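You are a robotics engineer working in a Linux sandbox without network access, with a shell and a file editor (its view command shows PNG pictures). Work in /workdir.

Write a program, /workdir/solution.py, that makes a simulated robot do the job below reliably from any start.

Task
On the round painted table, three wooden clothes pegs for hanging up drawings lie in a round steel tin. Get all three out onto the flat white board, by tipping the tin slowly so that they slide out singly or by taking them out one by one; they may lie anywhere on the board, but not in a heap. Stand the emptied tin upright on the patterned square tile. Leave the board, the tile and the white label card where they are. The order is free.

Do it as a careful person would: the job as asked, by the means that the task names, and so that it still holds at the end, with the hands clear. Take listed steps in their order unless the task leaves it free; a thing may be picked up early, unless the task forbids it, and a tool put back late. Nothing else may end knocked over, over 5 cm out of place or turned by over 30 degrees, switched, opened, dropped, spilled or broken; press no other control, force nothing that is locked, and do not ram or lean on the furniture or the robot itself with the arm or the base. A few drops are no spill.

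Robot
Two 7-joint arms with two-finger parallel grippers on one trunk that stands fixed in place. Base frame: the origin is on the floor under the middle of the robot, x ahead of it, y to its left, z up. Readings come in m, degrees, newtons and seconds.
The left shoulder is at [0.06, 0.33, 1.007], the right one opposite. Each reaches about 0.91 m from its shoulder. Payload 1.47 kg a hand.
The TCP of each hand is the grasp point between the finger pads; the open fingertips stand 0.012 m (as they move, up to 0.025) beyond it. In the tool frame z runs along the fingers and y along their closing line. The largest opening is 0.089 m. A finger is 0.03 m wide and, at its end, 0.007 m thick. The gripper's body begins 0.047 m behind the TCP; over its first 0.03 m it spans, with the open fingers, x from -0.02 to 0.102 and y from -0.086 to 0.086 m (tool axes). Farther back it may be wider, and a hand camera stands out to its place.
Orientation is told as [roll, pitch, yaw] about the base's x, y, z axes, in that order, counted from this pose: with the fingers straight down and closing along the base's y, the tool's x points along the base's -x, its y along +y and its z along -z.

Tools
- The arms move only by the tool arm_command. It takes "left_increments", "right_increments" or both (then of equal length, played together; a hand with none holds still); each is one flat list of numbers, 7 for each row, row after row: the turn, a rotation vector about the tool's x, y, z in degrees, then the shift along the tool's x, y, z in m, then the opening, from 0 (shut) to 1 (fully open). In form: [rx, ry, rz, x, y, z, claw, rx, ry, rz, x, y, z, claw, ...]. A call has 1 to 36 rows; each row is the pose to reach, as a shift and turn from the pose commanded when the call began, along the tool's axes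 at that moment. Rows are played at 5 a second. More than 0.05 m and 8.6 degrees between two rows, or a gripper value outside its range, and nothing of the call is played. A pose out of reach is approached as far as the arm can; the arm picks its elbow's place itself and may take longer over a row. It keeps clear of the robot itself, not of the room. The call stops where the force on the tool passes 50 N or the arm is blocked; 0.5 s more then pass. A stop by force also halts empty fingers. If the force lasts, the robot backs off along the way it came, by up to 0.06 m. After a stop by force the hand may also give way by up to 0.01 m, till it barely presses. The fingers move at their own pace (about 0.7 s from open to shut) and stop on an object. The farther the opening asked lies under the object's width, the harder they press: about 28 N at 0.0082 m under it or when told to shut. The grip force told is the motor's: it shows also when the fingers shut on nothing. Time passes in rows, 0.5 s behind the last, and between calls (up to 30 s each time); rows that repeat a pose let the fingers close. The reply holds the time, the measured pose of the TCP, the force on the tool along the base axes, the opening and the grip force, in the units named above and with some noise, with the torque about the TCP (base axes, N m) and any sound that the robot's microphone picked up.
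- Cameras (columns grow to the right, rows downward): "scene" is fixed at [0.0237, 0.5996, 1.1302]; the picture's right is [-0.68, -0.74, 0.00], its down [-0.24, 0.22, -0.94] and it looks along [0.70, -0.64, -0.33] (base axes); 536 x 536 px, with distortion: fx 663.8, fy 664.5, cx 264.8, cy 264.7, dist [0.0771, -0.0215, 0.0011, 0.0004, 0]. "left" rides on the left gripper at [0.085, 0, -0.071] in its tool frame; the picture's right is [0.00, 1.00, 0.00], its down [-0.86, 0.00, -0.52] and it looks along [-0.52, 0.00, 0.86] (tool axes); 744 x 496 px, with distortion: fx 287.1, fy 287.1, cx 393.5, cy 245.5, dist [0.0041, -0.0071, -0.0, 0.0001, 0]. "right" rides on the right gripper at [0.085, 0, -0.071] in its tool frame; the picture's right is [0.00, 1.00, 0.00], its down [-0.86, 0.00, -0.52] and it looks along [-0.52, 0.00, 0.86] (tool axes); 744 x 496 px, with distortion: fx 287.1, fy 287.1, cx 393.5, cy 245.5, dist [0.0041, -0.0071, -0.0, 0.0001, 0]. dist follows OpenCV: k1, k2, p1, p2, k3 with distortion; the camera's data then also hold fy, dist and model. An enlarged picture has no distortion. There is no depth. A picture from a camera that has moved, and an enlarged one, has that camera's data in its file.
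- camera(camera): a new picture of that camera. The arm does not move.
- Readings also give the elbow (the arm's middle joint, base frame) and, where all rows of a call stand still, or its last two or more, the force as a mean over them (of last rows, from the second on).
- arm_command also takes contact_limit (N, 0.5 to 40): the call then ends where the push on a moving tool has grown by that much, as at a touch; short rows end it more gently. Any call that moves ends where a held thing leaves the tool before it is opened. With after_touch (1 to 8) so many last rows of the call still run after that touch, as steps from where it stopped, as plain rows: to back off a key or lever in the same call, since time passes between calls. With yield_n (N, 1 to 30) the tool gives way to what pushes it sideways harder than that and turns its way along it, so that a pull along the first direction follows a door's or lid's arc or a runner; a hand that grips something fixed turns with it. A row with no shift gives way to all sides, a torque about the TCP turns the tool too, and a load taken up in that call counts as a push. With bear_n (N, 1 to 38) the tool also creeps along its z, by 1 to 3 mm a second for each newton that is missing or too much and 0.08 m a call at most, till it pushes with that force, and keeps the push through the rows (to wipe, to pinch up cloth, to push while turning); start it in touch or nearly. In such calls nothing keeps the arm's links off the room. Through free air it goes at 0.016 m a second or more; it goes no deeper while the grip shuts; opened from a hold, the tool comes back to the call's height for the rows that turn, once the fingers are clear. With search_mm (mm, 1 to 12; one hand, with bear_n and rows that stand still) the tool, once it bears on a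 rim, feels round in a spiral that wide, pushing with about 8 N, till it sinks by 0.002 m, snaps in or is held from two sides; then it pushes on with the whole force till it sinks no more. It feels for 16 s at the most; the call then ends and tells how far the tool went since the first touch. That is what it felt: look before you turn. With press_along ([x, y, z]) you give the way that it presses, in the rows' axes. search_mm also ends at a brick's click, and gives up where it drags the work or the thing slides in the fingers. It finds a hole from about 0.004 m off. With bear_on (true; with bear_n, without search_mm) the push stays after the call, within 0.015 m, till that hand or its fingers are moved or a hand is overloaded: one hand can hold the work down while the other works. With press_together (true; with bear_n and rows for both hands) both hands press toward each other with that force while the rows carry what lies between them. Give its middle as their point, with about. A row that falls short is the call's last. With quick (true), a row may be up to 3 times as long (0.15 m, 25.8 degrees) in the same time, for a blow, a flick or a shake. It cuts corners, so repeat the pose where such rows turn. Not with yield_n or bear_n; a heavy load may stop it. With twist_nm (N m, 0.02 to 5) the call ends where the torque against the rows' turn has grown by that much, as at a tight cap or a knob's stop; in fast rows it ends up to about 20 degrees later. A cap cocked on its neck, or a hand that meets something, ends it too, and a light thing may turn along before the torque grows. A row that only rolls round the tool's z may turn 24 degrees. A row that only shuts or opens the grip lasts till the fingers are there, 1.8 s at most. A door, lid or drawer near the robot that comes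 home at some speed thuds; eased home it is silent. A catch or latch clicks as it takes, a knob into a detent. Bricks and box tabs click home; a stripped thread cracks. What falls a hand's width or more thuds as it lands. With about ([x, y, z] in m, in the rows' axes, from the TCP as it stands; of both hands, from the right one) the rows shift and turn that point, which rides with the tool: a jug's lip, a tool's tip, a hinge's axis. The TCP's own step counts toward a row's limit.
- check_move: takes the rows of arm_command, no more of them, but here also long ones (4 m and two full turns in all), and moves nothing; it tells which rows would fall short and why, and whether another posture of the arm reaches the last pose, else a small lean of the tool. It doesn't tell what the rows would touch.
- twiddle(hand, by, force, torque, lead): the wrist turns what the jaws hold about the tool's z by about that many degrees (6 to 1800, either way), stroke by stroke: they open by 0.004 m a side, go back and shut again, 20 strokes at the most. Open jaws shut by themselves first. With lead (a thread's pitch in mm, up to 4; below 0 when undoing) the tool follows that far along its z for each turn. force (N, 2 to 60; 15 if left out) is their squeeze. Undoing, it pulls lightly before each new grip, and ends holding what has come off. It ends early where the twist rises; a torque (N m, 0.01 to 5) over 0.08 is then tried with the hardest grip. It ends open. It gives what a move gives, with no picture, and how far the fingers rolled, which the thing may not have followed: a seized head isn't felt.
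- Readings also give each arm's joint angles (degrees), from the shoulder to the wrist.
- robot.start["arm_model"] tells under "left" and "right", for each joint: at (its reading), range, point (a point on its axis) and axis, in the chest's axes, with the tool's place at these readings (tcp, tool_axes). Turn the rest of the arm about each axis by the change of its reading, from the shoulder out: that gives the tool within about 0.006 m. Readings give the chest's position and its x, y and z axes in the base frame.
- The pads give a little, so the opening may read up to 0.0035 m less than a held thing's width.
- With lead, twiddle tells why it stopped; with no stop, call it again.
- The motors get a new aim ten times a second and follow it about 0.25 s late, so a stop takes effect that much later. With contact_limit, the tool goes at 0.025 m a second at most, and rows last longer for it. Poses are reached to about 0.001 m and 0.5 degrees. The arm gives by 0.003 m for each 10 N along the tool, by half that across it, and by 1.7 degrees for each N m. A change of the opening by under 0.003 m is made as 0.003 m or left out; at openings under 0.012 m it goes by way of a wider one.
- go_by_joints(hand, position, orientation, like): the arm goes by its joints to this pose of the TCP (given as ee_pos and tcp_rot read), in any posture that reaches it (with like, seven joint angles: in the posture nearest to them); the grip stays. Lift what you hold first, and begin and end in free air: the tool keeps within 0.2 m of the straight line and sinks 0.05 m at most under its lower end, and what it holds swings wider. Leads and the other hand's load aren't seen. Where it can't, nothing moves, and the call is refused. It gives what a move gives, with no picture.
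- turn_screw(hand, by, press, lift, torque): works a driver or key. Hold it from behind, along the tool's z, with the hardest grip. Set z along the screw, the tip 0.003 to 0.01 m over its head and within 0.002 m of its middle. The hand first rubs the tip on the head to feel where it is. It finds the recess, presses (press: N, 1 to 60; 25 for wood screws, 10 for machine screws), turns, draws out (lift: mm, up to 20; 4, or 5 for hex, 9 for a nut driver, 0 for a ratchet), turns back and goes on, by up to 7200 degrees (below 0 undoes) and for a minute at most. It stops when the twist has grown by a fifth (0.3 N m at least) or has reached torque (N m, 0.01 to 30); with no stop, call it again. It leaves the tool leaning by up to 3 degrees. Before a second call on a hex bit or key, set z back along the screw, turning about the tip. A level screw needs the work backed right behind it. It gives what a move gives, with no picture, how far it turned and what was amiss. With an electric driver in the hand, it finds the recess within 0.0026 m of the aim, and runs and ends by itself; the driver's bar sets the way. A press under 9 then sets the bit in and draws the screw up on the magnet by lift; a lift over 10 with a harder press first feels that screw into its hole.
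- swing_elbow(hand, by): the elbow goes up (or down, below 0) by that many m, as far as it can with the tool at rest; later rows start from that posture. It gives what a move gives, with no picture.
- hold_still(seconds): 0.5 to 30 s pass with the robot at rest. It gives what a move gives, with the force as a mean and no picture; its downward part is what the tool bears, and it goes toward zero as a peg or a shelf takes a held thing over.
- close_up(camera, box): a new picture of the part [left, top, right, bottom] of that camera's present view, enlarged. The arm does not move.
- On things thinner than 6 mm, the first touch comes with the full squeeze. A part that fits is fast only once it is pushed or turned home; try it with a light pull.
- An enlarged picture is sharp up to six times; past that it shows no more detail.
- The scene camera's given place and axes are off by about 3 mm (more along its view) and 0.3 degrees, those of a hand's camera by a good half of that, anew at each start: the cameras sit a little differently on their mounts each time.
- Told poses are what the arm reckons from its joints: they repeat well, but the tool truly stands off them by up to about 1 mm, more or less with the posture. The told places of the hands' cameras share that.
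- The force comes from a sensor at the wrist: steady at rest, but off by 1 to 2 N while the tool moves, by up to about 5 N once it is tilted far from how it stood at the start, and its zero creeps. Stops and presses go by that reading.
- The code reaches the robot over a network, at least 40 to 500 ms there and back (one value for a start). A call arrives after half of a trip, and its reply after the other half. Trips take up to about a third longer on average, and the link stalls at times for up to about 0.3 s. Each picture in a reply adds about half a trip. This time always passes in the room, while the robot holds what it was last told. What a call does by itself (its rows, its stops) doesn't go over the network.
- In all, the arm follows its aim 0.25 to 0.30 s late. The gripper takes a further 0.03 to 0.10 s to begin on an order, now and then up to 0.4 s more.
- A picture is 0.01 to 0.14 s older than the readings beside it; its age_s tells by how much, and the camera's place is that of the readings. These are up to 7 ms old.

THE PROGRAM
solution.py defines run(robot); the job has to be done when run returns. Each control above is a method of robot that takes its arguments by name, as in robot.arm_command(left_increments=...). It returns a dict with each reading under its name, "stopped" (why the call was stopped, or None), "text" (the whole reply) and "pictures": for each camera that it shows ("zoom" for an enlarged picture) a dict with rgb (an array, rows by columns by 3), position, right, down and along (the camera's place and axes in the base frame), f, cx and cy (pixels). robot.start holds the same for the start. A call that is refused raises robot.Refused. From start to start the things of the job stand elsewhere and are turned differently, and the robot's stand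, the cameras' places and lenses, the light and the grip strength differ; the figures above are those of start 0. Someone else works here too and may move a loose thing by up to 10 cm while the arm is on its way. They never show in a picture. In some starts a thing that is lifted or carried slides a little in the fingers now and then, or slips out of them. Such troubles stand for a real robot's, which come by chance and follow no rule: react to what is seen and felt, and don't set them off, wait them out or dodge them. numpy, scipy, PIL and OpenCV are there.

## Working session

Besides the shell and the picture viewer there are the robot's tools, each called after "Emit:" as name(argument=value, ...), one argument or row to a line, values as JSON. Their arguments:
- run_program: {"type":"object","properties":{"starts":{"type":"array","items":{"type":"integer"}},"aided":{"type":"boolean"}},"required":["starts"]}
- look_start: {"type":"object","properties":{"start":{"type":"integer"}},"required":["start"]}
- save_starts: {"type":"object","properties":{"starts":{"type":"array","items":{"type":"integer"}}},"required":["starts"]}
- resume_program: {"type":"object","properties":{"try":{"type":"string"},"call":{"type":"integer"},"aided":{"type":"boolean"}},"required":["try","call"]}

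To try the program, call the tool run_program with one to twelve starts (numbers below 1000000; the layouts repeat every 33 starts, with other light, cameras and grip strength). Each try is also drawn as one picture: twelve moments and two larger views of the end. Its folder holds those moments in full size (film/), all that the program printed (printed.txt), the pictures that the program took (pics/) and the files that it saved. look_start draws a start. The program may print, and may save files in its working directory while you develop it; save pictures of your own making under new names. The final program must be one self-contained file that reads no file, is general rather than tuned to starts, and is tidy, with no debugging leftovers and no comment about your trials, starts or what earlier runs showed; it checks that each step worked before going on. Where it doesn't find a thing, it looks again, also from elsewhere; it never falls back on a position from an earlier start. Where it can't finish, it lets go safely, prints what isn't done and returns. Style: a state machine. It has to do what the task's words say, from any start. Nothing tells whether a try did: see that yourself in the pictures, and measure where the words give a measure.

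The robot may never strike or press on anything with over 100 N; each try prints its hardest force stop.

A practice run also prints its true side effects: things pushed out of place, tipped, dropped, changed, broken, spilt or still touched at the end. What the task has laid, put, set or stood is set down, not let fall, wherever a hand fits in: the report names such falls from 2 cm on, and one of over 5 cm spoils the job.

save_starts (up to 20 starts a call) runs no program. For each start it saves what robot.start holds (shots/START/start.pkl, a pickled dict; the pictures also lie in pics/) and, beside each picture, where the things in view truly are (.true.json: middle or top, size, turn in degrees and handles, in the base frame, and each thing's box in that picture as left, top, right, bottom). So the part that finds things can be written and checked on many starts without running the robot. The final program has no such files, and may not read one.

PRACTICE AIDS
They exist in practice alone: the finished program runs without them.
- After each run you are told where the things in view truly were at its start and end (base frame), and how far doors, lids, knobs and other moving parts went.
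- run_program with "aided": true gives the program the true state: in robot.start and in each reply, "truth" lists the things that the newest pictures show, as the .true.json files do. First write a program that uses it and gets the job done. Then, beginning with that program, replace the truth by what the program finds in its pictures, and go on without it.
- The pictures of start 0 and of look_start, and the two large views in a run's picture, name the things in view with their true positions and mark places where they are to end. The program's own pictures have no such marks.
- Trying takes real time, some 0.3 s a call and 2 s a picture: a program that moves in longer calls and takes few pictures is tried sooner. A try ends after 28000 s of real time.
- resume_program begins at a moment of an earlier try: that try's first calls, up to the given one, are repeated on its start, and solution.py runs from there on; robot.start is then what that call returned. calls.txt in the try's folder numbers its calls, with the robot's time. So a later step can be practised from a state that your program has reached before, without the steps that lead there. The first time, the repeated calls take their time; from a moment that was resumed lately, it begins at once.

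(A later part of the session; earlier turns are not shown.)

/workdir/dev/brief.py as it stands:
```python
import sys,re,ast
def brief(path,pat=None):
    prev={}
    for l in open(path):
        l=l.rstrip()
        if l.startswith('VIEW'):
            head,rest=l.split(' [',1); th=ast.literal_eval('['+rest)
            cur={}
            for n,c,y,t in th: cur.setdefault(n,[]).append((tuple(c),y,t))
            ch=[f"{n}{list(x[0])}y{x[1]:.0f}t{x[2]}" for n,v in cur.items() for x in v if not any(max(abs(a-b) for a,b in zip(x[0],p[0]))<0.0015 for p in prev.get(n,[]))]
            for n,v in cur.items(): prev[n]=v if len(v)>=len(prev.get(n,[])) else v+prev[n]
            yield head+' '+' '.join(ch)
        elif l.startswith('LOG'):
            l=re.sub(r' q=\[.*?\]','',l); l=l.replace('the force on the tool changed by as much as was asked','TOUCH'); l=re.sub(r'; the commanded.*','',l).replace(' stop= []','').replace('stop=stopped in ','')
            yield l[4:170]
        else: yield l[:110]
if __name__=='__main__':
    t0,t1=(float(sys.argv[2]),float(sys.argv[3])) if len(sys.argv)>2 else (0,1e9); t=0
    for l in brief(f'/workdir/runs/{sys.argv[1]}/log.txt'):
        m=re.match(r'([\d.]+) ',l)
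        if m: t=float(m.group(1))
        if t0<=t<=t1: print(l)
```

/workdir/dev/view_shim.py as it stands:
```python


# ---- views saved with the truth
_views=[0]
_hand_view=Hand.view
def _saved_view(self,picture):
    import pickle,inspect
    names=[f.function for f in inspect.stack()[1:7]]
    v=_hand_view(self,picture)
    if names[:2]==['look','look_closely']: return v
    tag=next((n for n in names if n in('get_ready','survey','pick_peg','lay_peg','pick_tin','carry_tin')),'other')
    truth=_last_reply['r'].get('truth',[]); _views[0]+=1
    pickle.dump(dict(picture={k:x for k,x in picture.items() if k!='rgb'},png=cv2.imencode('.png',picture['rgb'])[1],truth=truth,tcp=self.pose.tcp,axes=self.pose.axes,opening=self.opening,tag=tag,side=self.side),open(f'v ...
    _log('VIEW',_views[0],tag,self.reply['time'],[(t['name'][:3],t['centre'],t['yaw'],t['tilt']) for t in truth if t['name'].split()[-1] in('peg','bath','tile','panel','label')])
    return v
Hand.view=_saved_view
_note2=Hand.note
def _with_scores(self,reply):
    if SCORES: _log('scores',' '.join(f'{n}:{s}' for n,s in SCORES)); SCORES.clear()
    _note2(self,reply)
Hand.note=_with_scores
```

```bash
cd /workdir; python dev/brief.py 008_start12 | grep -vE 'pick_peg move|lay_peg (move|fingers)|survey (move|swing)|carry_tin (move|load)|scores held' | cut -c1-170
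```

```text
0.0 l  _with_scores tip=[0.4624, -0.0227, 0.9388] hpr=[-180.0, 0.0, 0.0] F=[0.0, 0.0, 0.0] w=0.0887 g=0.0 stop=
0.0 r  _with_scores tip=[0.4254, -0.4866, 0.9265] hpr=[-180.0, -0.1, 0.0] F=[0.0, 0.0, 0.0] w=0.0887 g=0.1 stop=
VIEW 1 get_ready 0.0 clo[0.552, -0.339, 0.714]y135t0 clo[0.57, -0.321, 0.714]y135t0 clo[0.533, -0.358, 0.714]y135t0 pri[0.445, -0.502, 0.711]y135t0 ult[0.552, -0.339, 0.7
VIEW 2 get_ready 0.0 
2.2 l get_ready _with_scores tip=[0.4623, -0.0225, 1.0845] hpr=[-180.0, 0.0, 0.0] F=[0.0, 0.0, -0.1] w=0.0887 g=0.0
4.5 r get_ready _with_scores tip=[0.4255, -0.4869, 1.0853] hpr=[-180.0, -0.1, 0.1] F=[-0.1, -0.4, 0.1] w=0.0887 g=0.0
scores table:0.5 tin:0.54
7.1 l take_over _with_scores tip=[0.3153, 0.3306, 1.1171] hpr=[-136.1, 0.0, 0.1] F=[0.4, -0.1, 0.4] w=0.0887 g=0.2
8.7 r take_over _with_scores tip=[0.5135, -0.4582, 1.1048] hpr=[-160.1, 0.0, 0.0] F=[0.1, -0.2, 0.1] w=0.0887 g=0.2
12.6 r take_over _with_scores tip=[0.4644, -0.445, 1.0824] hpr=[-15.9, 23.5, -0.1] F=[-0.5, -0.1, -0.1] w=0.0887 g=0.0
13.6 r go_to_viewpoint _with_scores tip=[0.4646, -0.445, 1.0824] hpr=[-16.0, 23.5, -0.1] F=[-0.5, 0.0, 0.0] w=0.0887 g=0.0
VIEW 3 survey 13.6 
plan 0 0 0.0215 0.0033 [ 0.5306 -0.3575] 135.1 0.709
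scores table:0.72 tin:0.67 board:0.65 tile:0.73 peg:0.76 peg:0.77 peg:0.72
21.2 r pick_peg _with_scores tip=[0.5299, -0.3581, 0.7976] hpr=[-45.1, 0.0, 0.0] F=[0.3, 0.0, 0.2] w=0.0887 g=0.1
VIEW 4 pick_peg 21.2 
plan 0 0 0.0215 0.0032 [ 0.5321 -0.3567] 134.9 0.709
scores tin:0.65 peg:0.87 peg:0.82 peg:0.81
23.7 r pick_peg _with_scores tip=[0.5319, -0.3573, 0.7646] hpr=[-45.0, 0.0, 0.0] F=[0.0, -0.1, 0.3] w=0.022 g=0.1
28.3 r pick_peg _with_scores tip=[0.5312, -0.3577, 0.7099] hpr=[-45.0, 0.0, 0.1] F=[0.3, -0.3, 0.6] w=0.022 g=0.0 row 19 (right hand): TOUCH
29.6 r pick_peg _with_scores tip=[0.5314, -0.3575, 0.7104] hpr=[-45.0, 0.0, 0.1] F=[0.5, 0.4, 1.7] w=0.0124 g=27.9
31.5 r pick_peg _with_scores tip=[0.5315, -0.3569, 0.7648] hpr=[-45.0, 0.0, 0.0] F=[0.1, -0.1, 0.0] w=0.0124 g=27.9
34.1 r lay_peg _with_scores tip=[0.4303, -0.4572, 0.7655] hpr=[-45.9, 0.0, 0.0] F=[0.2, 0.0, 0.2] w=0.0124 g=28.2
VIEW 5 lay_peg 34.1 clo[0.431, -0.458, 0.769]y134t0
38.6 r lay_peg _with_scores tip=[0.4305, -0.457, 0.7185] hpr=[-45.8, 0.0, 0.0] F=[0.1, 0.0, 0.6] w=0.0124 g=27.9 row 15 (right hand): TOUCH
set at 0.0006
39.9 r lay_peg _with_scores tip=[0.4305, -0.457, 0.7185] hpr=[-46.1, 0.0, 0.0] F=[0.1, -0.1, 0.4] w=0.0259 g=0.1
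41.3 r lay_peg _with_scores tip=[0.43, -0.4569, 0.7739] hpr=[-46.1, 0.0, 0.0] F=[0.0, 0.0, 0.2] w=0.0265 g=0.1
44.8 r go_to_viewpoint _with_scores tip=[0.4623, -0.4503, 1.0827] hpr=[-17.1, 23.2, -0.0] F=[-0.4, 0.1, -0.1] w=0.0887 g=0.1
VIEW 6 survey 44.8 clo[0.431, -0.458, 0.722]y134t0
plan 0 0 0.0215 0.0026 [ 0.5498 -0.339 ] 134.4 0.709
scores table:0.7 tin:0.66 board:0.59 tile:0.73 peg:0.75 peg:0.71 peg:0.7
52.7 r pick_peg _with_scores tip=[0.5496, -0.3408, 0.7966] hpr=[-45.9, 0.1, -0.1] F=[-0.2, -0.2, 0.3] w=0.0887 g=0.0
VIEW 7 pick_peg 52.7 
plan 0 0 0.0215 0.0023 [ 0.5511 -0.3372] 134.3 0.709
scores tin:0.64 peg:0.82 peg:0.84
54.9 r pick_peg _with_scores tip=[0.5516, -0.3392, 0.7642] hpr=[-45.8, 0.1, -0.2] F=[0.0, -0.2, 0.5] w=0.022 g=0.0
59.7 r pick_peg _with_scores tip=[0.5511, -0.339, 0.7098] hpr=[-45.8, 0.1, -0.1] F=[-0.3, -0.3, 0.9] w=0.022 g=0.0 row 20 (right hand): TOUCH
61.0 r pick_peg _with_scores tip=[0.5511, -0.339, 0.71] hpr=[-45.8, 0.0, -0.2] F=[-0.1, -0.2, 0.7] w=0.0124 g=28.0
62.9 r pick_peg _with_scores tip=[0.5506, -0.3387, 0.7644] hpr=[-45.8, 0.1, -0.1] F=[0.1, -0.3, 0.1] w=0.0124 g=27.1
66.3 r lay_peg _with_scores tip=[0.4049, -0.4837, 0.7649] hpr=[-46.2, 0.1, -0.1] F=[-0.1, -0.1, 0.2] w=0.0124 g=28.5
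VIEW 8 lay_peg 66.3 clo[0.405, -0.484, 0.769]y134t0
70.8 r lay_peg _with_scores tip=[0.4055, -0.4832, 0.7183] hpr=[-46.2, 0.1, -0.1] F=[-0.1, -0.1, 0.5] w=0.0124 g=27.8 row 15 (right hand): TOUCH
set at 0.0005
72.0 r lay_peg _with_scores tip=[0.4055, -0.4831, 0.7183] hpr=[-46.2, 0.0, -0.1] F=[-0.1, -0.1, 0.2] w=0.0259 g=0.0
73.5 r lay_peg _with_scores tip=[0.4048, -0.4831, 0.7739] hpr=[-46.2, 0.1, -0.1] F=[-0.2, -0.2, 0.1] w=0.0265 g=0.1
77.2 r go_to_viewpoint _with_scores tip=[0.4623, -0.4505, 1.0826] hpr=[-16.6, 23.1, 0.2] F=[-0.8, 0.1, -0.1] w=0.0887 g=0.0
VIEW 9 survey 77.2 clo[0.405, -0.484, 0.722]y134t0
plan 0 0 0.024 0.006 [ 0.5684 -0.3217] 134.4 0.709
scores table:0.69 tin:0.65 board:0.55 tile:0.73 peg:0.74 peg:0.74 peg:0.66
85.4 r pick_peg _with_scores tip=[0.5679, -0.322, 0.7973] hpr=[-45.7, 0.0, 0.2] F=[-0.2, -0.2, 0.0] w=0.0887 g=0.1
VIEW 10 pick_peg 85.4 
plan 0 0 0.024 0.006 [ 0.5684 -0.3193] 134.3 0.709
scores tin:0.64 peg:0.81
87.5 r pick_peg _with_scores tip=[0.5678, -0.3191, 0.764] hpr=[-45.7, -0.1, 0.1] F=[-0.1, -0.2, 0.2] w=0.0236 g=0.1
92.5 r pick_peg _with_scores tip=[0.5687, -0.3188, 0.7075] hpr=[-45.7, -0.1, 0.1] F=[0.0, -0.2, 0.2] w=0.0236 g=0.0 row 20 (right hand): TOUCH
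93.8 r pick_peg _with_scores tip=[0.5687, -0.3188, 0.7077] hpr=[-45.7, -0.1, 0.1] F=[-0.1, -0.2, 0.5] w=0.0124 g=27.9
95.7 r pick_peg _with_scores tip=[0.568, -0.3193, 0.7631] hpr=[-45.7, -0.1, 0.1] F=[0.2, 0.0, 0.2] w=0.0124 g=27.9
100.0 r lay_peg _with_scores tip=[0.3798, -0.5067, 0.763] hpr=[-46.1, -0.1, 0.2] F=[0.0, 0.1, 0.0] w=0.0124 g=27.9
VIEW 11 lay_peg 100.0 clo[0.381, -0.51, 0.768]y134t0
104.2 r lay_peg _with_scores tip=[0.3797, -0.5066, 0.7168] hpr=[-46.1, -0.1, 0.2] F=[-0.1, -0.1, 0.2] w=0.0124 g=28.0 row 14 (right hand): TOUCH
set at 0.0013
105.5 r lay_peg _with_scores tip=[0.3796, -0.5066, 0.7168] hpr=[-46.1, -0.1, 0.2] F=[-0.1, -0.1, 0.2] w=0.0259 g=0.2
106.9 r lay_peg _with_scores tip=[0.3793, -0.5064, 0.7737] hpr=[-46.2, -0.2, 0.2] F=[-0.2, 0.2, 0.0] w=0.0259 g=0.2
110.6 r go_to_viewpoint _with_scores tip=[0.4631, -0.4484, 1.0818] hpr=[-16.4, 23.3, 0.0] F=[-0.7, 0.1, -0.1] w=0.0887 g=0.1
111.9 r go_to_viewpoint _with_scores tip=[0.4628, -0.4497, 1.0825] hpr=[-16.4, 23.3, 0.0] F=[-0.7, 0.2, 0.1] w=0.0887 g=0.0
VIEW 12 survey 111.9 clo[0.382, -0.509, 0.722]y134t0
scores table:0.7 tin:0.66 board:0.53 tile:0.73 peg:0.75 peg:0.73 peg:0.66
122.5 r pick_tin _with_scores tip=[0.4875, -0.3401, 0.8287] hpr=[88.7, -0.1, -8.7] F=[-0.4, -0.1, 0.3] w=0.0887 g=0.0
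VIEW 13 pick_tin 122.5 
pinch (90, 0)
scores tin:0.63
124.6 r pick_tin _with_scores tip=[0.4875, -0.3365, 0.7671] hpr=[89.1, 0.1, -8.5] F=[-0.5, 0.0, 0.4] w=0.0301 g=0.1
125.9 r pick_tin _with_scores tip=[0.4875, -0.3366, 0.7674] hpr=[89.1, 0.1, -8.5] F=[-0.5, -0.1, 0.3] w=0.0301 g=0.0
128.4 r pick_tin _with_scores tip=[0.4877, -0.3371, 0.7297] hpr=[89.1, 0.1, -8.5] F=[-0.5, 0.0, 0.2] w=0.0301 g=0.0
129.9 r pick_tin _with_scores tip=[0.4876, -0.3366, 0.73] hpr=[89.0, 0.1, -8.7] F=[-0.2, -0.4, 0.3] w=0.0052 g=27.4
131.9 r pick_tin _with_scores tip=[0.4875, -0.3372, 0.7636] hpr=[89.1, 0.1, -8.3] F=[-0.6, -0.1, -2.0] w=0.0052 g=26.6
133.2 r carry_tin _with_scores tip=[0.4875, -0.3371, 0.7633] hpr=[89.1, 0.1, -8.3] F=[-0.6, 0.0, -2.1] w=0.0052 g=26.9
VIEW 14 carry_tin 133.2 ult[0.55, -0.339, 0.762]y135t1
weight 2.35 held (array([ 0.5561, -0.3391]), np.float64(0.758)) ('held', 0.55)
135.7 r carry_tin _with_scores tip=[0.5051, -0.355, 0.7641] hpr=[87.6, -0.1, -8.6] F=[-0.3, 0.0, -1.9] w=0.0052 g=27.3
137.0 r carry_tin _with_scores tip=[0.5047, -0.3547, 0.764] hpr=[87.6, -0.1, -8.5] F=[-0.4, 0.1, -2.0] w=0.0052 g=27.2
VIEW 15 carry_tin 137.0 ult[0.568, -0.358, 0.763]y134t1
weight 2.26 held (array([ 0.5703, -0.3584]), np.float64(0.761)) ('held', 0.55)
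139.4 r carry_tin _with_scores tip=[0.5212, -0.3725, 0.7634] hpr=[85.8, -0.2, -8.4] F=[-0.3, 0.1, -2.1] w=0.0052 g=27.1
140.7 r carry_tin _with_scores tip=[0.5213, -0.3724, 0.7638] hpr=[85.8, -0.2, -8.4] F=[-0.4, 0.2, -2.1] w=0.0052 g=26.9
VIEW 16 carry_tin 140.7 ult[0.584, -0.378, 0.763]y132t1
weight 2.42 held (array([ 0.5863, -0.3777]), np.float64(0.761)) ('held', 0.53)
143.1 r carry_tin _with_scores tip=[0.538, -0.3903, 0.7641] hpr=[84.0, 0.1, -8.7] F=[-0.3, 0.1, -2.3] w=0.0052 g=26.5
144.4 r carry_tin _with_scores tip=[0.5379, -0.3902, 0.7642] hpr=[84.0, 0.1, -8.7] F=[-0.3, 0.0, -2.3] w=0.0052 g=26.9
VIEW 17 carry_tin 144.4 ult[0.6, -0.398, 0.763]y130t1
weight 2.6 held (array([ 0.6032, -0.3981]), np.float64(0.761)) ('held', 0.54)
147.0 r carry_tin _with_scores tip=[0.5557, -0.4084, 0.7638] hpr=[82.4, 0.0, -8.5] F=[-0.6, 0.4, -2.1] w=0.0052 g=27.1
148.3 r carry_tin _with_scores tip=[0.5552, -0.4083, 0.7637] hpr=[82.4, 0.0, -8.5] F=[-0.3, 0.2, -2.2] w=0.0052 g=26.7
VIEW 18 carry_tin 148.3 ult[0.617, -0.418, 0.763]y129t1
weight 2.57 held (array([ 0.6193, -0.4176]), np.float64(0.761)) ('held', 0.52)
150.7 r carry_tin _with_scores tip=[0.5718, -0.4267, 0.7637] hpr=[80.6, 0.0, -8.4] F=[-0.4, 0.1, -2.3] w=0.0052 g=27.2
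152.0 r carry_tin _with_scores tip=[0.5719, -0.4265, 0.7637] hpr=[80.6, 0.0, -8.5] F=[-0.4, 0.1, -2.2] w=0.0052 g=27.2
VIEW 19 carry_tin 152.0 ult[0.634, -0.438, 0.763]y127t1
weight 2.51 held (array([ 0.636 , -0.4378]), np.float64(0.761)) ('held', 0.52)
154.4 r carry_tin _with_scores tip=[0.5896, -0.4448, 0.7642] hpr=[79.1, -0.1, -8.6] F=[0.0, 0.2, -2.0] w=0.0052 g=27.3
155.7 r carry_tin _with_scores tip=[0.5893, -0.4445, 0.7639] hpr=[79.1, -0.1, -8.6] F=[-0.3, 0.0, -2.2] w=0.0052 g=27.1
VIEW 20 carry_tin 155.7 ult[0.651, -0.457, 0.763]y125t1
weight 2.53 held (array([ 0.653 , -0.4578]), np.float64(0.761)) ('held', 0.49)
158.1 r carry_tin _with_scores tip=[0.6055, -0.4632, 0.7638] hpr=[77.2, -0.1, -8.5] F=[0.0, -0.3, -2.2] w=0.0052 g=26.9
159.4 r carry_tin _with_scores tip=[0.6056, -0.4625, 0.7635] hpr=[77.3, -0.2, -8.5] F=[-0.2, 0.1, -2.1] w=0.0052 g=27.0
VIEW 21 carry_tin 159.4 ult[0.667, -0.478, 0.763]y123t1
weight 2.39 held (array([ 0.6691, -0.4778]), np.float64(0.761)) ('held', 0.5)
162.1 r carry_tin _with_scores tip=[0.6228, -0.4801, 0.7637] hpr=[75.6, 0.0, -8.5] F=[-0.2, 0.0, -2.3] w=0.0052 g=26.8
163.4 r carry_tin _with_scores tip=[0.6228, -0.4803, 0.7637] hpr=[75.6, 0.0, -8.5] F=[-0.2, 0.0, -2.3] w=0.0052 g=27.0
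VIEW 22 carry_tin 163.4 ult[0.684, -0.497, 0.763]y122t1
weight 2.55 held (array([ 0.6855, -0.4975]), np.float64(0.761)) ('held', 0.48)
165.8 r carry_tin _with_scores tip=[0.6397, -0.4983, 0.7633] hpr=[73.9, 0.1, -8.5] F=[-0.2, 0.3, -2.0] w=0.0052 g=26.9
167.1 r carry_tin _with_scores tip=[0.6397, -0.4985, 0.7637] hpr=[73.9, 0.1, -8.5] F=[-0.3, 0.1, -2.2] w=0.0052 g=26.9
VIEW 23 carry_tin 167.1 ult[0.7, -0.517, 0.763]y120t1
weight 2.4 held (array([ 0.7015, -0.5178]), np.float64(0.761)) ('held', 0.48)
171.1 r stand_tin _with_scores tip=[0.6404, -0.4987, 0.738] hpr=[73.9, 0.1, -8.9] F=[-0.4, 0.1, -1.2] w=0.0052 g=26.7 row 12 (right hand): TOUCH
set at 0.0
172.4 r stand_tin _with_scores tip=[0.6404, -0.4988, 0.7377] hpr=[73.9, 0.1, -8.4] F=[-0.3, 0.2, 0.0] w=0.0259 g=0.0
173.7 r stand_tin _with_scores tip=[0.6398, -0.4985, 0.7779] hpr=[73.9, 0.1, -8.4] F=[-0.5, 0.1, -0.3] w=0.0259 g=0.1
179.2 r go_to_viewpoint _with_scores tip=[0.4638, -0.4489, 1.0832] hpr=[-16.7, 22.8, -0.1] F=[-0.4, 0.2, 0.0] w=0.0887 g=0.0
180.4 r go_to_viewpoint _with_scores tip=[0.4623, -0.4497, 1.082] hpr=[-16.7, 22.9, -0.1] F=[-0.5, 0.2, 0.1] w=0.0887 g=0.2
VIEW 24 survey 180.4 ult[0.701, -0.517, 0.738]y120t0
```

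```bash
cd /workdir && ls -la . src dev runs && cat build.sh && cat src/10_head.py src/20_hand.py
```

```text
.:
total 84
drwxr-xr-x  8 agent agent  4096 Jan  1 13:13 .
drwxr-xr-x 22 root  root   4096 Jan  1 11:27 ..
-rwxr-xr-x  1 agent agent   164 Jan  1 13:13 build.sh
drwxr-xr-x  2 agent agent  4096 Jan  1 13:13 dev
drwxr-xr-x  2 agent agent  4096 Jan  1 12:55 pics
drwxr-xr-x 24 agent agent  4096 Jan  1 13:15 runs
drwxr-xr-x 35 agent agent  4096 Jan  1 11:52 shots
-rw-r--r--  1 agent agent 46730 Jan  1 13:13 solution.py
drwxr-xr-x  2 agent agent  4096 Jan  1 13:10 src
drwxr-xr-x  3 agent agent  4096 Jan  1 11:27 start0

dev:
total 88
drwxr-xr-x 2 agent agent 4096 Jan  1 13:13 .
drwxr-xr-x 8 agent agent 4096 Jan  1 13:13 ..
-rw-r--r-- 1 agent agent 1484 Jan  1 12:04 base.py
-rw-r--r-- 1 agent agent 1173 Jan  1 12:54 brief.py
-rw-r--r-- 1 agent agent 2809 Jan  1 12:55 common.py
-rw-r--r-- 1 agent agent 3991 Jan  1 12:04 exp2.py
-rw-r--r-- 1 agent agent 1290 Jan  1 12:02 kin.py
-rw-r--r-- 1 agent agent 1258 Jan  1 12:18 log_shim.py
-rw-r--r-- 1 agent agent  763 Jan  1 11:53 mont.py
-rw-r--r-- 1 agent agent 1276 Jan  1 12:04 room.py
-rw-r--r-- 1 agent agent  550 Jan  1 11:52 summ.py
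-rw-r--r-- 1 agent agent  997 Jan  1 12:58 t_blocks.py
-rw-r--r-- 1 agent agent  764 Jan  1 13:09 t_cal.py
-rw-r--r-- 1 agent agent  565 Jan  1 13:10 t_cal2.py
-rw-r--r-- 1 agent agent  939 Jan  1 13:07 t_close.py
-rw-r--r-- 1 agent agent  544 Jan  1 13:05 t_show.py
-rw-r--r-- 1 agent agent  853 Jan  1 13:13 t_survey.py
-rw-r--r-- 1 agent agent  642 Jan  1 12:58 t_table.py
-rw-r--r-- 1 agent agent  648 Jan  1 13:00 t_wood.py
-rw-r--r-- 1 agent agent 1643 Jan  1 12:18 truth_shim.py
-rw-r--r-- 1 agent agent 1076 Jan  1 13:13 view_shim.py
-rw-r--r-- 1 agent agent 2499 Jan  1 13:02 vis.py

runs:
total 96
drwxr-xr-x 24 agent agent 4096 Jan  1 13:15 .
drwxr-xr-x  8 agent agent 4096 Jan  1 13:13 ..
drwxr-xr-x  4 agent agent 4096 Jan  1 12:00 003_start0
drwxr-xr-x  4 agent agent 4096 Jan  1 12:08 004_start0
drwxr-xr-x  4 agent agent 4096 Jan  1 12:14 005_start12
drwxr-xr-x  4 agent agent 4096 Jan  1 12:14 005_start14
drwxr-xr-x  4 agent agent 4096 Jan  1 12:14 005_start25
drwxr-xr-x  4 agent agent 4096 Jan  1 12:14 005_start29
drwxr-xr-x  4 agent agent 4096 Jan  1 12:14 005_start4
drwxr-xr-x  4 agent agent 4096 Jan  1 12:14 005_start5
drwxr-xr-x  4 agent agent 4096 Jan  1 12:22 006_start29
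drwxr-xr-x  4 agent agent 4096 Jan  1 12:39 007_start0
drwxr-xr-x  4 agent agent 4096 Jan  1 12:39 007_start1
drwxr-xr-x  4 agent agent 4096 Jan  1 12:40 007_start10
drwxr-xr-x  4 agent agent 4096 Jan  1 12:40 007_start11
drwxr-xr-x  4 agent agent 4096 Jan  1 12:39 007_start2
drwxr-xr-x  4 agent agent 4096 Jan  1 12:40 007_start3
drwxr-xr-x  4 agent agent 4096 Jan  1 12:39 007_start4
drwxr-xr-x  4 agent agent 4096 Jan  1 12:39 007_start5
drwxr-xr-x  4 agent agent 4096 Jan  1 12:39 007_start6
drwxr-xr-x  4 agent agent 4096 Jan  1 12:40 007_start7
drwxr-xr-x  4 agent agent 4096 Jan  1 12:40 007_start8
drwxr-xr-x  4 agent agent 4096 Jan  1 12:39 007_start9
drwxr-xr-x  4 agent agent 4096 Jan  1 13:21 008_start12

src:
total 60
drwxr-xr-x 2 agent agent  4096 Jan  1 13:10 .
drwxr-xr-x 8 agent agent  4096 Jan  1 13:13 ..
-rw-r--r-- 1 agent agent  5548 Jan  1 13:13 10_head.py
-rw-r--r-- 1 agent agent  7807 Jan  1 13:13 20_hand.py
-rw-r--r-- 1 agent agent 13780 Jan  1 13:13 30_vision.py
-rw-r--r-- 1 agent agent  6381 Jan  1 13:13 40_plan.py
-rw-r--r-- 1 agent agent 10880 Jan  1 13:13 50_job.py
#!/bin/sh
cd /workdir; cat src/*.py dev/log_shim.py dev/view_shim.py "$@" > solution.py; python -c "import ast;ast.parse(open('solution.py').read())" && echo built
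"""Take three clothes pegs out of a tin, lay them on a board, stand the tin on a tile.

One hand does the work. It surveys the table from above, picks the next job from what it
sees, looks again from close by before each grip and each set-down, and returns to the
survey after every job, so that whatever slipped or was moved is found and done again.
Lengths are in metres, angles in degrees, places in the base frame.
"""
from copy import copy
from dataclasses import dataclass, replace
from itertools import chain, product

import cv2
import numpy as np
from scipy import ndimage, optimize
from scipy.spatial.transform import Rotation

# The things of the job.
TABLE_TOP, TABLE_RADIUS = 0.705, 0.253
BOARD_SIZE = (0.200, 0.150, 0.012)
TILE_SIZE = (0.080, 0.080, 0.008)
PEG_SIZE = (0.072, 0.012, 0.010)
PEG_COUNT = 3
TIN_HEIGHT, TIN_FLOOR, TIN_WALL = 0.050, 0.004, 0.003
TIN_RIM_RADIUS, TIN_FLOOR_RADIUS = 0.0685, 0.056
TIN_FLARE = 8.5
PINCH_DEPTH = 0.025

# The hand.
FULL_OPENING = 0.089
TIP_AHEAD = 0.026
FINGER_WIDTH = 0.030
FINGER_PROFILE = ((0.0, 0.007), (0.010, 0.007), (0.022, 0.011), (0.034, 0.013),
                  (0.046, 0.019), (0.058, 0.032))
CAMERA_IN_TOOL = np.array([0.085, 0.0, -0.071])
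TOOL_AT_ZERO = np.diag([-1.0, 1.0, -1.0])
TOOL_AHEAD = np.diag([1.0, -1.0, -1.0])
ROW_TIME, MOST_ROWS, ROW_TURN = 0.2, 36, 8.0
UP = np.array([0.0, 0.0, 1.0])


# ---------------------------------------------------------------- geometry

def unit(angle):
    return np.array([np.cos(np.radians(angle)), np.sin(np.radians(angle))])


def bearing(vector):
    return float(np.degrees(np.arctan2(vector[1], vector[0])))


def nearest_turn(angle, to, period=360.0):
    """The angle, changed by whole periods to lie nearest to another."""
    return to + (angle - to + period / 2) % period - period / 2


def distance(a, b):
    return float(np.hypot(a[0] - b[0], a[1] - b[1]))


def circle(radius, count=240):
    return radius * unit(np.arange(count) * 360 / count).T


def grid(centre, reach, step):
    steps = step * np.arange(-round(reach / step), round(reach / step) + 1)
    return centre + np.stack(np.meshgrid(steps, steps), axis=-1)


def at_level(places, height):
    return np.concatenate([places, np.broadcast_to(height, places.shape[:-1])[..., None]], axis=-1)


@dataclass(eq=False)
class Block:
    """A flat box lying on a level surface: the board, the tile or a peg."""
    centre: np.ndarray
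    yaw: float
    size: tuple
    foot: float = TABLE_TOP

    @property
    def top(self):
        return self.foot + self.size[2]

    @property
    def frame(self):
        return np.array([unit(self.yaw), unit(self.yaw + 90)])

    def grown(self, margin):
        return replace(self, size=(self.size[0] + 2 * margin, self.size[1] + 2 * margin, self.size[2]))

    def outline(self, per_side=8):
        corners = np.array([[1, 1], [-1, 1], [-1, -1], [1, -1], [1, 1]]) * self.size[:2] / 2
        sides = [np.linspace(a, b, per_side, endpoint=False) for a, b in zip(corners, corners[1:])]
        return self.centre + np.concatenate(sides) @ self.frame

    def body(self):
        return at_level(self.outline(), self.foot), at_level(self.outline(), self.top)

    def gap(self, points):
        """How far points lie outside the outline, seen from above; negative inside."""
        local = (np.asarray(points)[..., :2] - self.centre) @ self.frame.T
        over = np.abs(local) - np.array(self.size[:2]) / 2
        return np.linalg.norm(np.maximum(over, 0), axis=-1) + np.minimum(over.max(axis=-1), 0)


@dataclass(eq=False)
class Tin:
    centre: np.ndarray
    foot: float = TABLE_TOP

    @property
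    def top(self):
        return self.foot + TIN_HEIGHT

    @property
    def floor(self):
        return self.foot + TIN_FLOOR

    def radius(self, height):
        """The radius of the middle of the wall at a height."""
        return TIN_RIM_RADIUS - (self.top - height) * np.tan(np.radians(TIN_FLARE))

    def ring(self, radius, height):
        return at_level(self.centre + circle(radius), height)

    def body(self):
        return self.ring(TIN_FLOOR_RADIUS + 0.006, self.foot), self.ring(TIN_RIM_RADIUS + 0.003, self.top)

    def holds(self, places):
        return np.linalg.norm(places - self.centre, axis=-1) < TIN_FLOOR_RADIUS


@dataclass(eq=False)
class Pose:
    """The place of the shut fingertips and the attitude of the hand.

    The camera's side of the hand points along heading. Pitch leans the fingers that way,
    roll leans them to the left of it.
    """
    tip: np.ndarray
    heading: float
    pitch: float = 0.0
    roll: float = 0.0

    @property
    def axes(self):
        lean = Rotation.from_euler("XY", [self.roll, self.pitch], degrees=True).as_matrix()
        return Rotation.from_euler("z", self.heading, degrees=True).as_matrix() @ TOOL_AHEAD @ lean

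    @property
    def tcp(self):
        return self.tip - TIP_AHEAD * self.axes[:, 2]

    @classmethod
    def of_tool(cls, tcp, axes, heading_near):
        turn, roll, pitch = Rotation.from_matrix(TOOL_AHEAD @ axes).as_euler("ZXY", degrees=True)
        return cls(tcp + TIP_AHEAD * axes[:, 2], nearest_turn(-turn, heading_near), pitch, roll)

    def at_height(self, height):
        return replace(self, tip=np.array([*self.tip[:2], height]))

    def shifted(self, shift):
        return replace(self, tip=self.tip + np.pad(shift, (0, 3 - len(shift))))

    def toward(self, other, share):
        ends = zip(vars(self).values(), vars(other).values())
        return Pose(*(a + share * (b - a) for a, b in ends))


# ---------------------------------------------------------------- arm and hand

class Setback(Exception):
    """A step did not work out; the hand gets clear and the table is surveyed anew."""


class Arm:
    """The kinematics of one arm, for choosing postures with the elbow held high."""
    LEAST_BEND, JOINT_MARGIN = 47.0, 8.0

    def __init__(self, start, side):
        model = start["arm_model"][side]
        chest, origin = np.array(start["chest axes"]).T, np.array(start["chest position"])
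        self.rest = np.array(model["at"])
        self.limits = np.array(model["range"])
        self.points = np.array(model["point"]) @ chest.T + origin
        self.hinges = np.array(model["axis"]) @ chest.T
        self.hinges /= np.linalg.norm(self.hinges, axis=1, keepdims=True)
        self.tcp = chest @ model["tcp"] + origin
        self.tool = Rotation.from_matrix(chest @ np.array(model["tool_axes"]).T).as_matrix()
        self.shoulder = self.points[0, :2]
        self.swing_sign = np.sign(self.hinges[0, 2])
        self.inward = -np.sign(self.shoulder[1])

    def azimuth(self, point):
        return bearing(point[:2] - self.shoulder)

    def forward(self, joints):
        """The TCP, the tool's axes, and a point on and the axis of each joint."""
        turns = Rotation.from_rotvec(self.hinges * (joints - self.rest)[:, None], degrees=True)
        axes, shift, points, hinges = np.eye(3), np.zeros(3), [], []
        for turn, point, hinge in zip(turns.as_matrix(), self.points, self.hinges):
            points.append(axes @ point + shift)
            hinges.append(axes @ hinge)
            shift, axes = shift + axes @ (point - turn @ point), axes @ turn
        return axes @ self.tcp + shift, axes @ self.tool, np.array(points), np.array(hinges)

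    def posture(self, pose):
        """Joint angles with the elbow straight up, or None if the pose is not in easy reach."""
        azimuth, goal, goal_axes = self.azimuth(pose.tip), pose.tcp, pose.axes
        joints = np.array([azimuth, 30, 0, 100, 0, 50, azimuth - pose.heading], float)
        joints[[0, 6]] *= self.swing_sign
        free = [0, 1, 3, 4, 5, 6]
        for _ in range(40):
            tcp, axes, points, hinges = self.forward(joints)
            miss = np.r_[goal - tcp, 0.3 * Rotation.from_matrix(goal_axes @ axes.T).as_rotvec()]
            if np.linalg.norm(miss) < 3e-4:
                margin = np.minimum(joints - self.limits[:, 0], self.limits[:, 1] - joints).min()
                easy = margin > self.JOINT_MARGIN and joints[3] > self.LEAST_BEND
                return joints if easy else None
            jacobian = np.c_[np.cross(hinges, tcp - points), 0.3 * hinges][free].T
            step = np.degrees(jacobian.T @ np.linalg.solve(jacobian @ jacobian.T + 1e-4 * np.eye(6), miss))
            joints[free] += step * min(1.0, 20 / np.abs(step).max())
        return None

    def reaches(self, *poses):
        return all(self.posture(pose) is not None for pose in poses)


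class Hand:
    """Moves one hand and keeps its latest readings."""

    def __init__(self, robot, side):
        self.robot, self.side = robot, side
        self.arm = Arm(robot.start, side)
        self.claw = 1.0
        self.note(robot.start)
        self.aim = self.pose

    def note(self, reply):
        self.reply = reply
        tcp = np.array(reply[f"{self.side}_ee_pos"], float)
        turn = Rotation.from_euler("xyz", reply[f"{self.side}_tcp_rot"], degrees=True)
        self.pose = Pose.of_tool(tcp, turn.as_matrix() @ TOOL_AT_ZERO, self.arm.azimuth(tcp))
        self.joints = np.array(reply[f"{self.side}_joint angles"], float)
        self.opening = float(reply[f"{self.side}_gripper_width"])

    def play(self, poses, **options):
        """Go through poses, one a row; tells why the robot stopped, or None."""
        for first in range(0, len(poses), MOST_ROWS):
            part = poses[first:first + MOST_ROWS]
            tcp, axes, rows = self.aim.tcp, self.aim.axes, []
            for pose in part:
                turn = Rotation.from_matrix(axes.T @ pose.axes).as_rotvec(degrees=True)
                rows += [*turn, *(axes.T @ (pose.tcp - tcp)), self.claw]
            self.note(self.robot.arm_command(**{f"{self.side}_increments": list(map(float, rows))}, **options))
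            stopped = self.reply["stopped"]
            if not stopped and np.linalg.norm(self.pose.tip - part[-1].tip) > 0.008:
                stopped = "the arm fell short"
            self.aim = self.pose if stopped else part[-1]
            if stopped:
                return stopped
        return None

    def move(self, goal, speed=0.18, opening=None):
        """Ease through free air to a pose."""
        if opening is not None:
            self.claw = opening / FULL_OPENING
        start = self.aim
        turn = abs(goal.heading - start.heading) + abs(goal.pitch - start.pitch) + abs(goal.roll - start.roll)
        way = np.linalg.norm(goal.tip - start.tip)
        count = int(np.ceil(1.5 * max(way / (speed * ROW_TIME), turn / ROW_TURN, 0.5)))
        shares = np.arange(1, count + 1) / count
        stopped = self.play([start.toward(goal, s * s * (3 - 2 * s)) for s in shares])
        if stopped:
            raise Setback(stopped)

    def lower(self, height, slow_from, push):
        """Sink straight down, slowly from a height on; tells whether the hand touched."""
        start = self.aim.tip[2]
        slow_from = min(slow_from, start)
        heights = np.r_[np.arange(start - 0.005, slow_from, -0.005), np.arange(slow_from, height, -0.0015), height]
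        return bool(self.play([self.aim.at_height(h) for h in heights], contact_limit=push))

    def fingers(self, opening):
        self.claw = opening / FULL_OPENING
        self.play([self.aim])

    def set_down(self, expected):
        """Lower what is held until it rests, about at an expected height of the fingertips."""
        touched = self.lower(expected - 0.015, expected + 0.006, push=2.5)
        _log('set at', round(self.pose.tip[2] - expected,4))
        if touched and self.pose.tip[2] > expected + 0.004:
            self.lower(expected - 0.015, self.aim.tip[2], push=4)
            _log('then at', round(self.pose.tip[2] - expected,4))

    def let_go(self, rise_to):
        """Open a little and rise straight up."""
        if self.opening < 0.02:
            self.fingers(0.026)
        self.move(self.aim.at_height(rise_to))

    def swing(self, joints):
        """Go through free air to a posture, joint by joint."""
        tcp, axes, _, _ = self.arm.forward(np.array(joints, float))
        angles = Rotation.from_matrix(axes @ TOOL_AT_ZERO).as_euler("xyz", degrees=True)
        try:
            self.note(self.robot.go_by_joints(hand=self.side, position=tcp.tolist(), orientation=angles.tolist(),
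                                              like=list(map(float, joints))))
        except self.robot.Refused as refusal:
            raise Setback(str(refusal)) from None
        if self.reply["stopped"]:
            self.aim = self.pose
            raise Setback(self.reply["stopped"])
        self.aim = Pose.of_tool(tcp, axes, self.pose.heading)

    def load(self):
        """The weight that hangs on the tool, up to the sensor's zero."""
        self.note(self.robot.hold_still(seconds=0.5))
        return -self.reply[f"{self.side}_mean force"][2]

    def view(self, picture):
        return View(picture, self.pose, self.opening)

    def look(self):
        return self.view(self.robot.camera(camera=self.side)["pictures"][self.side])

    def look_closely(self, points):
        """An enlarged view of the part of the picture that shows some points."""
        box = self.look().box_around(points)
        return self.view(self.robot.close_up(camera=self.side, box=box)["pictures"]["zoom"])
```

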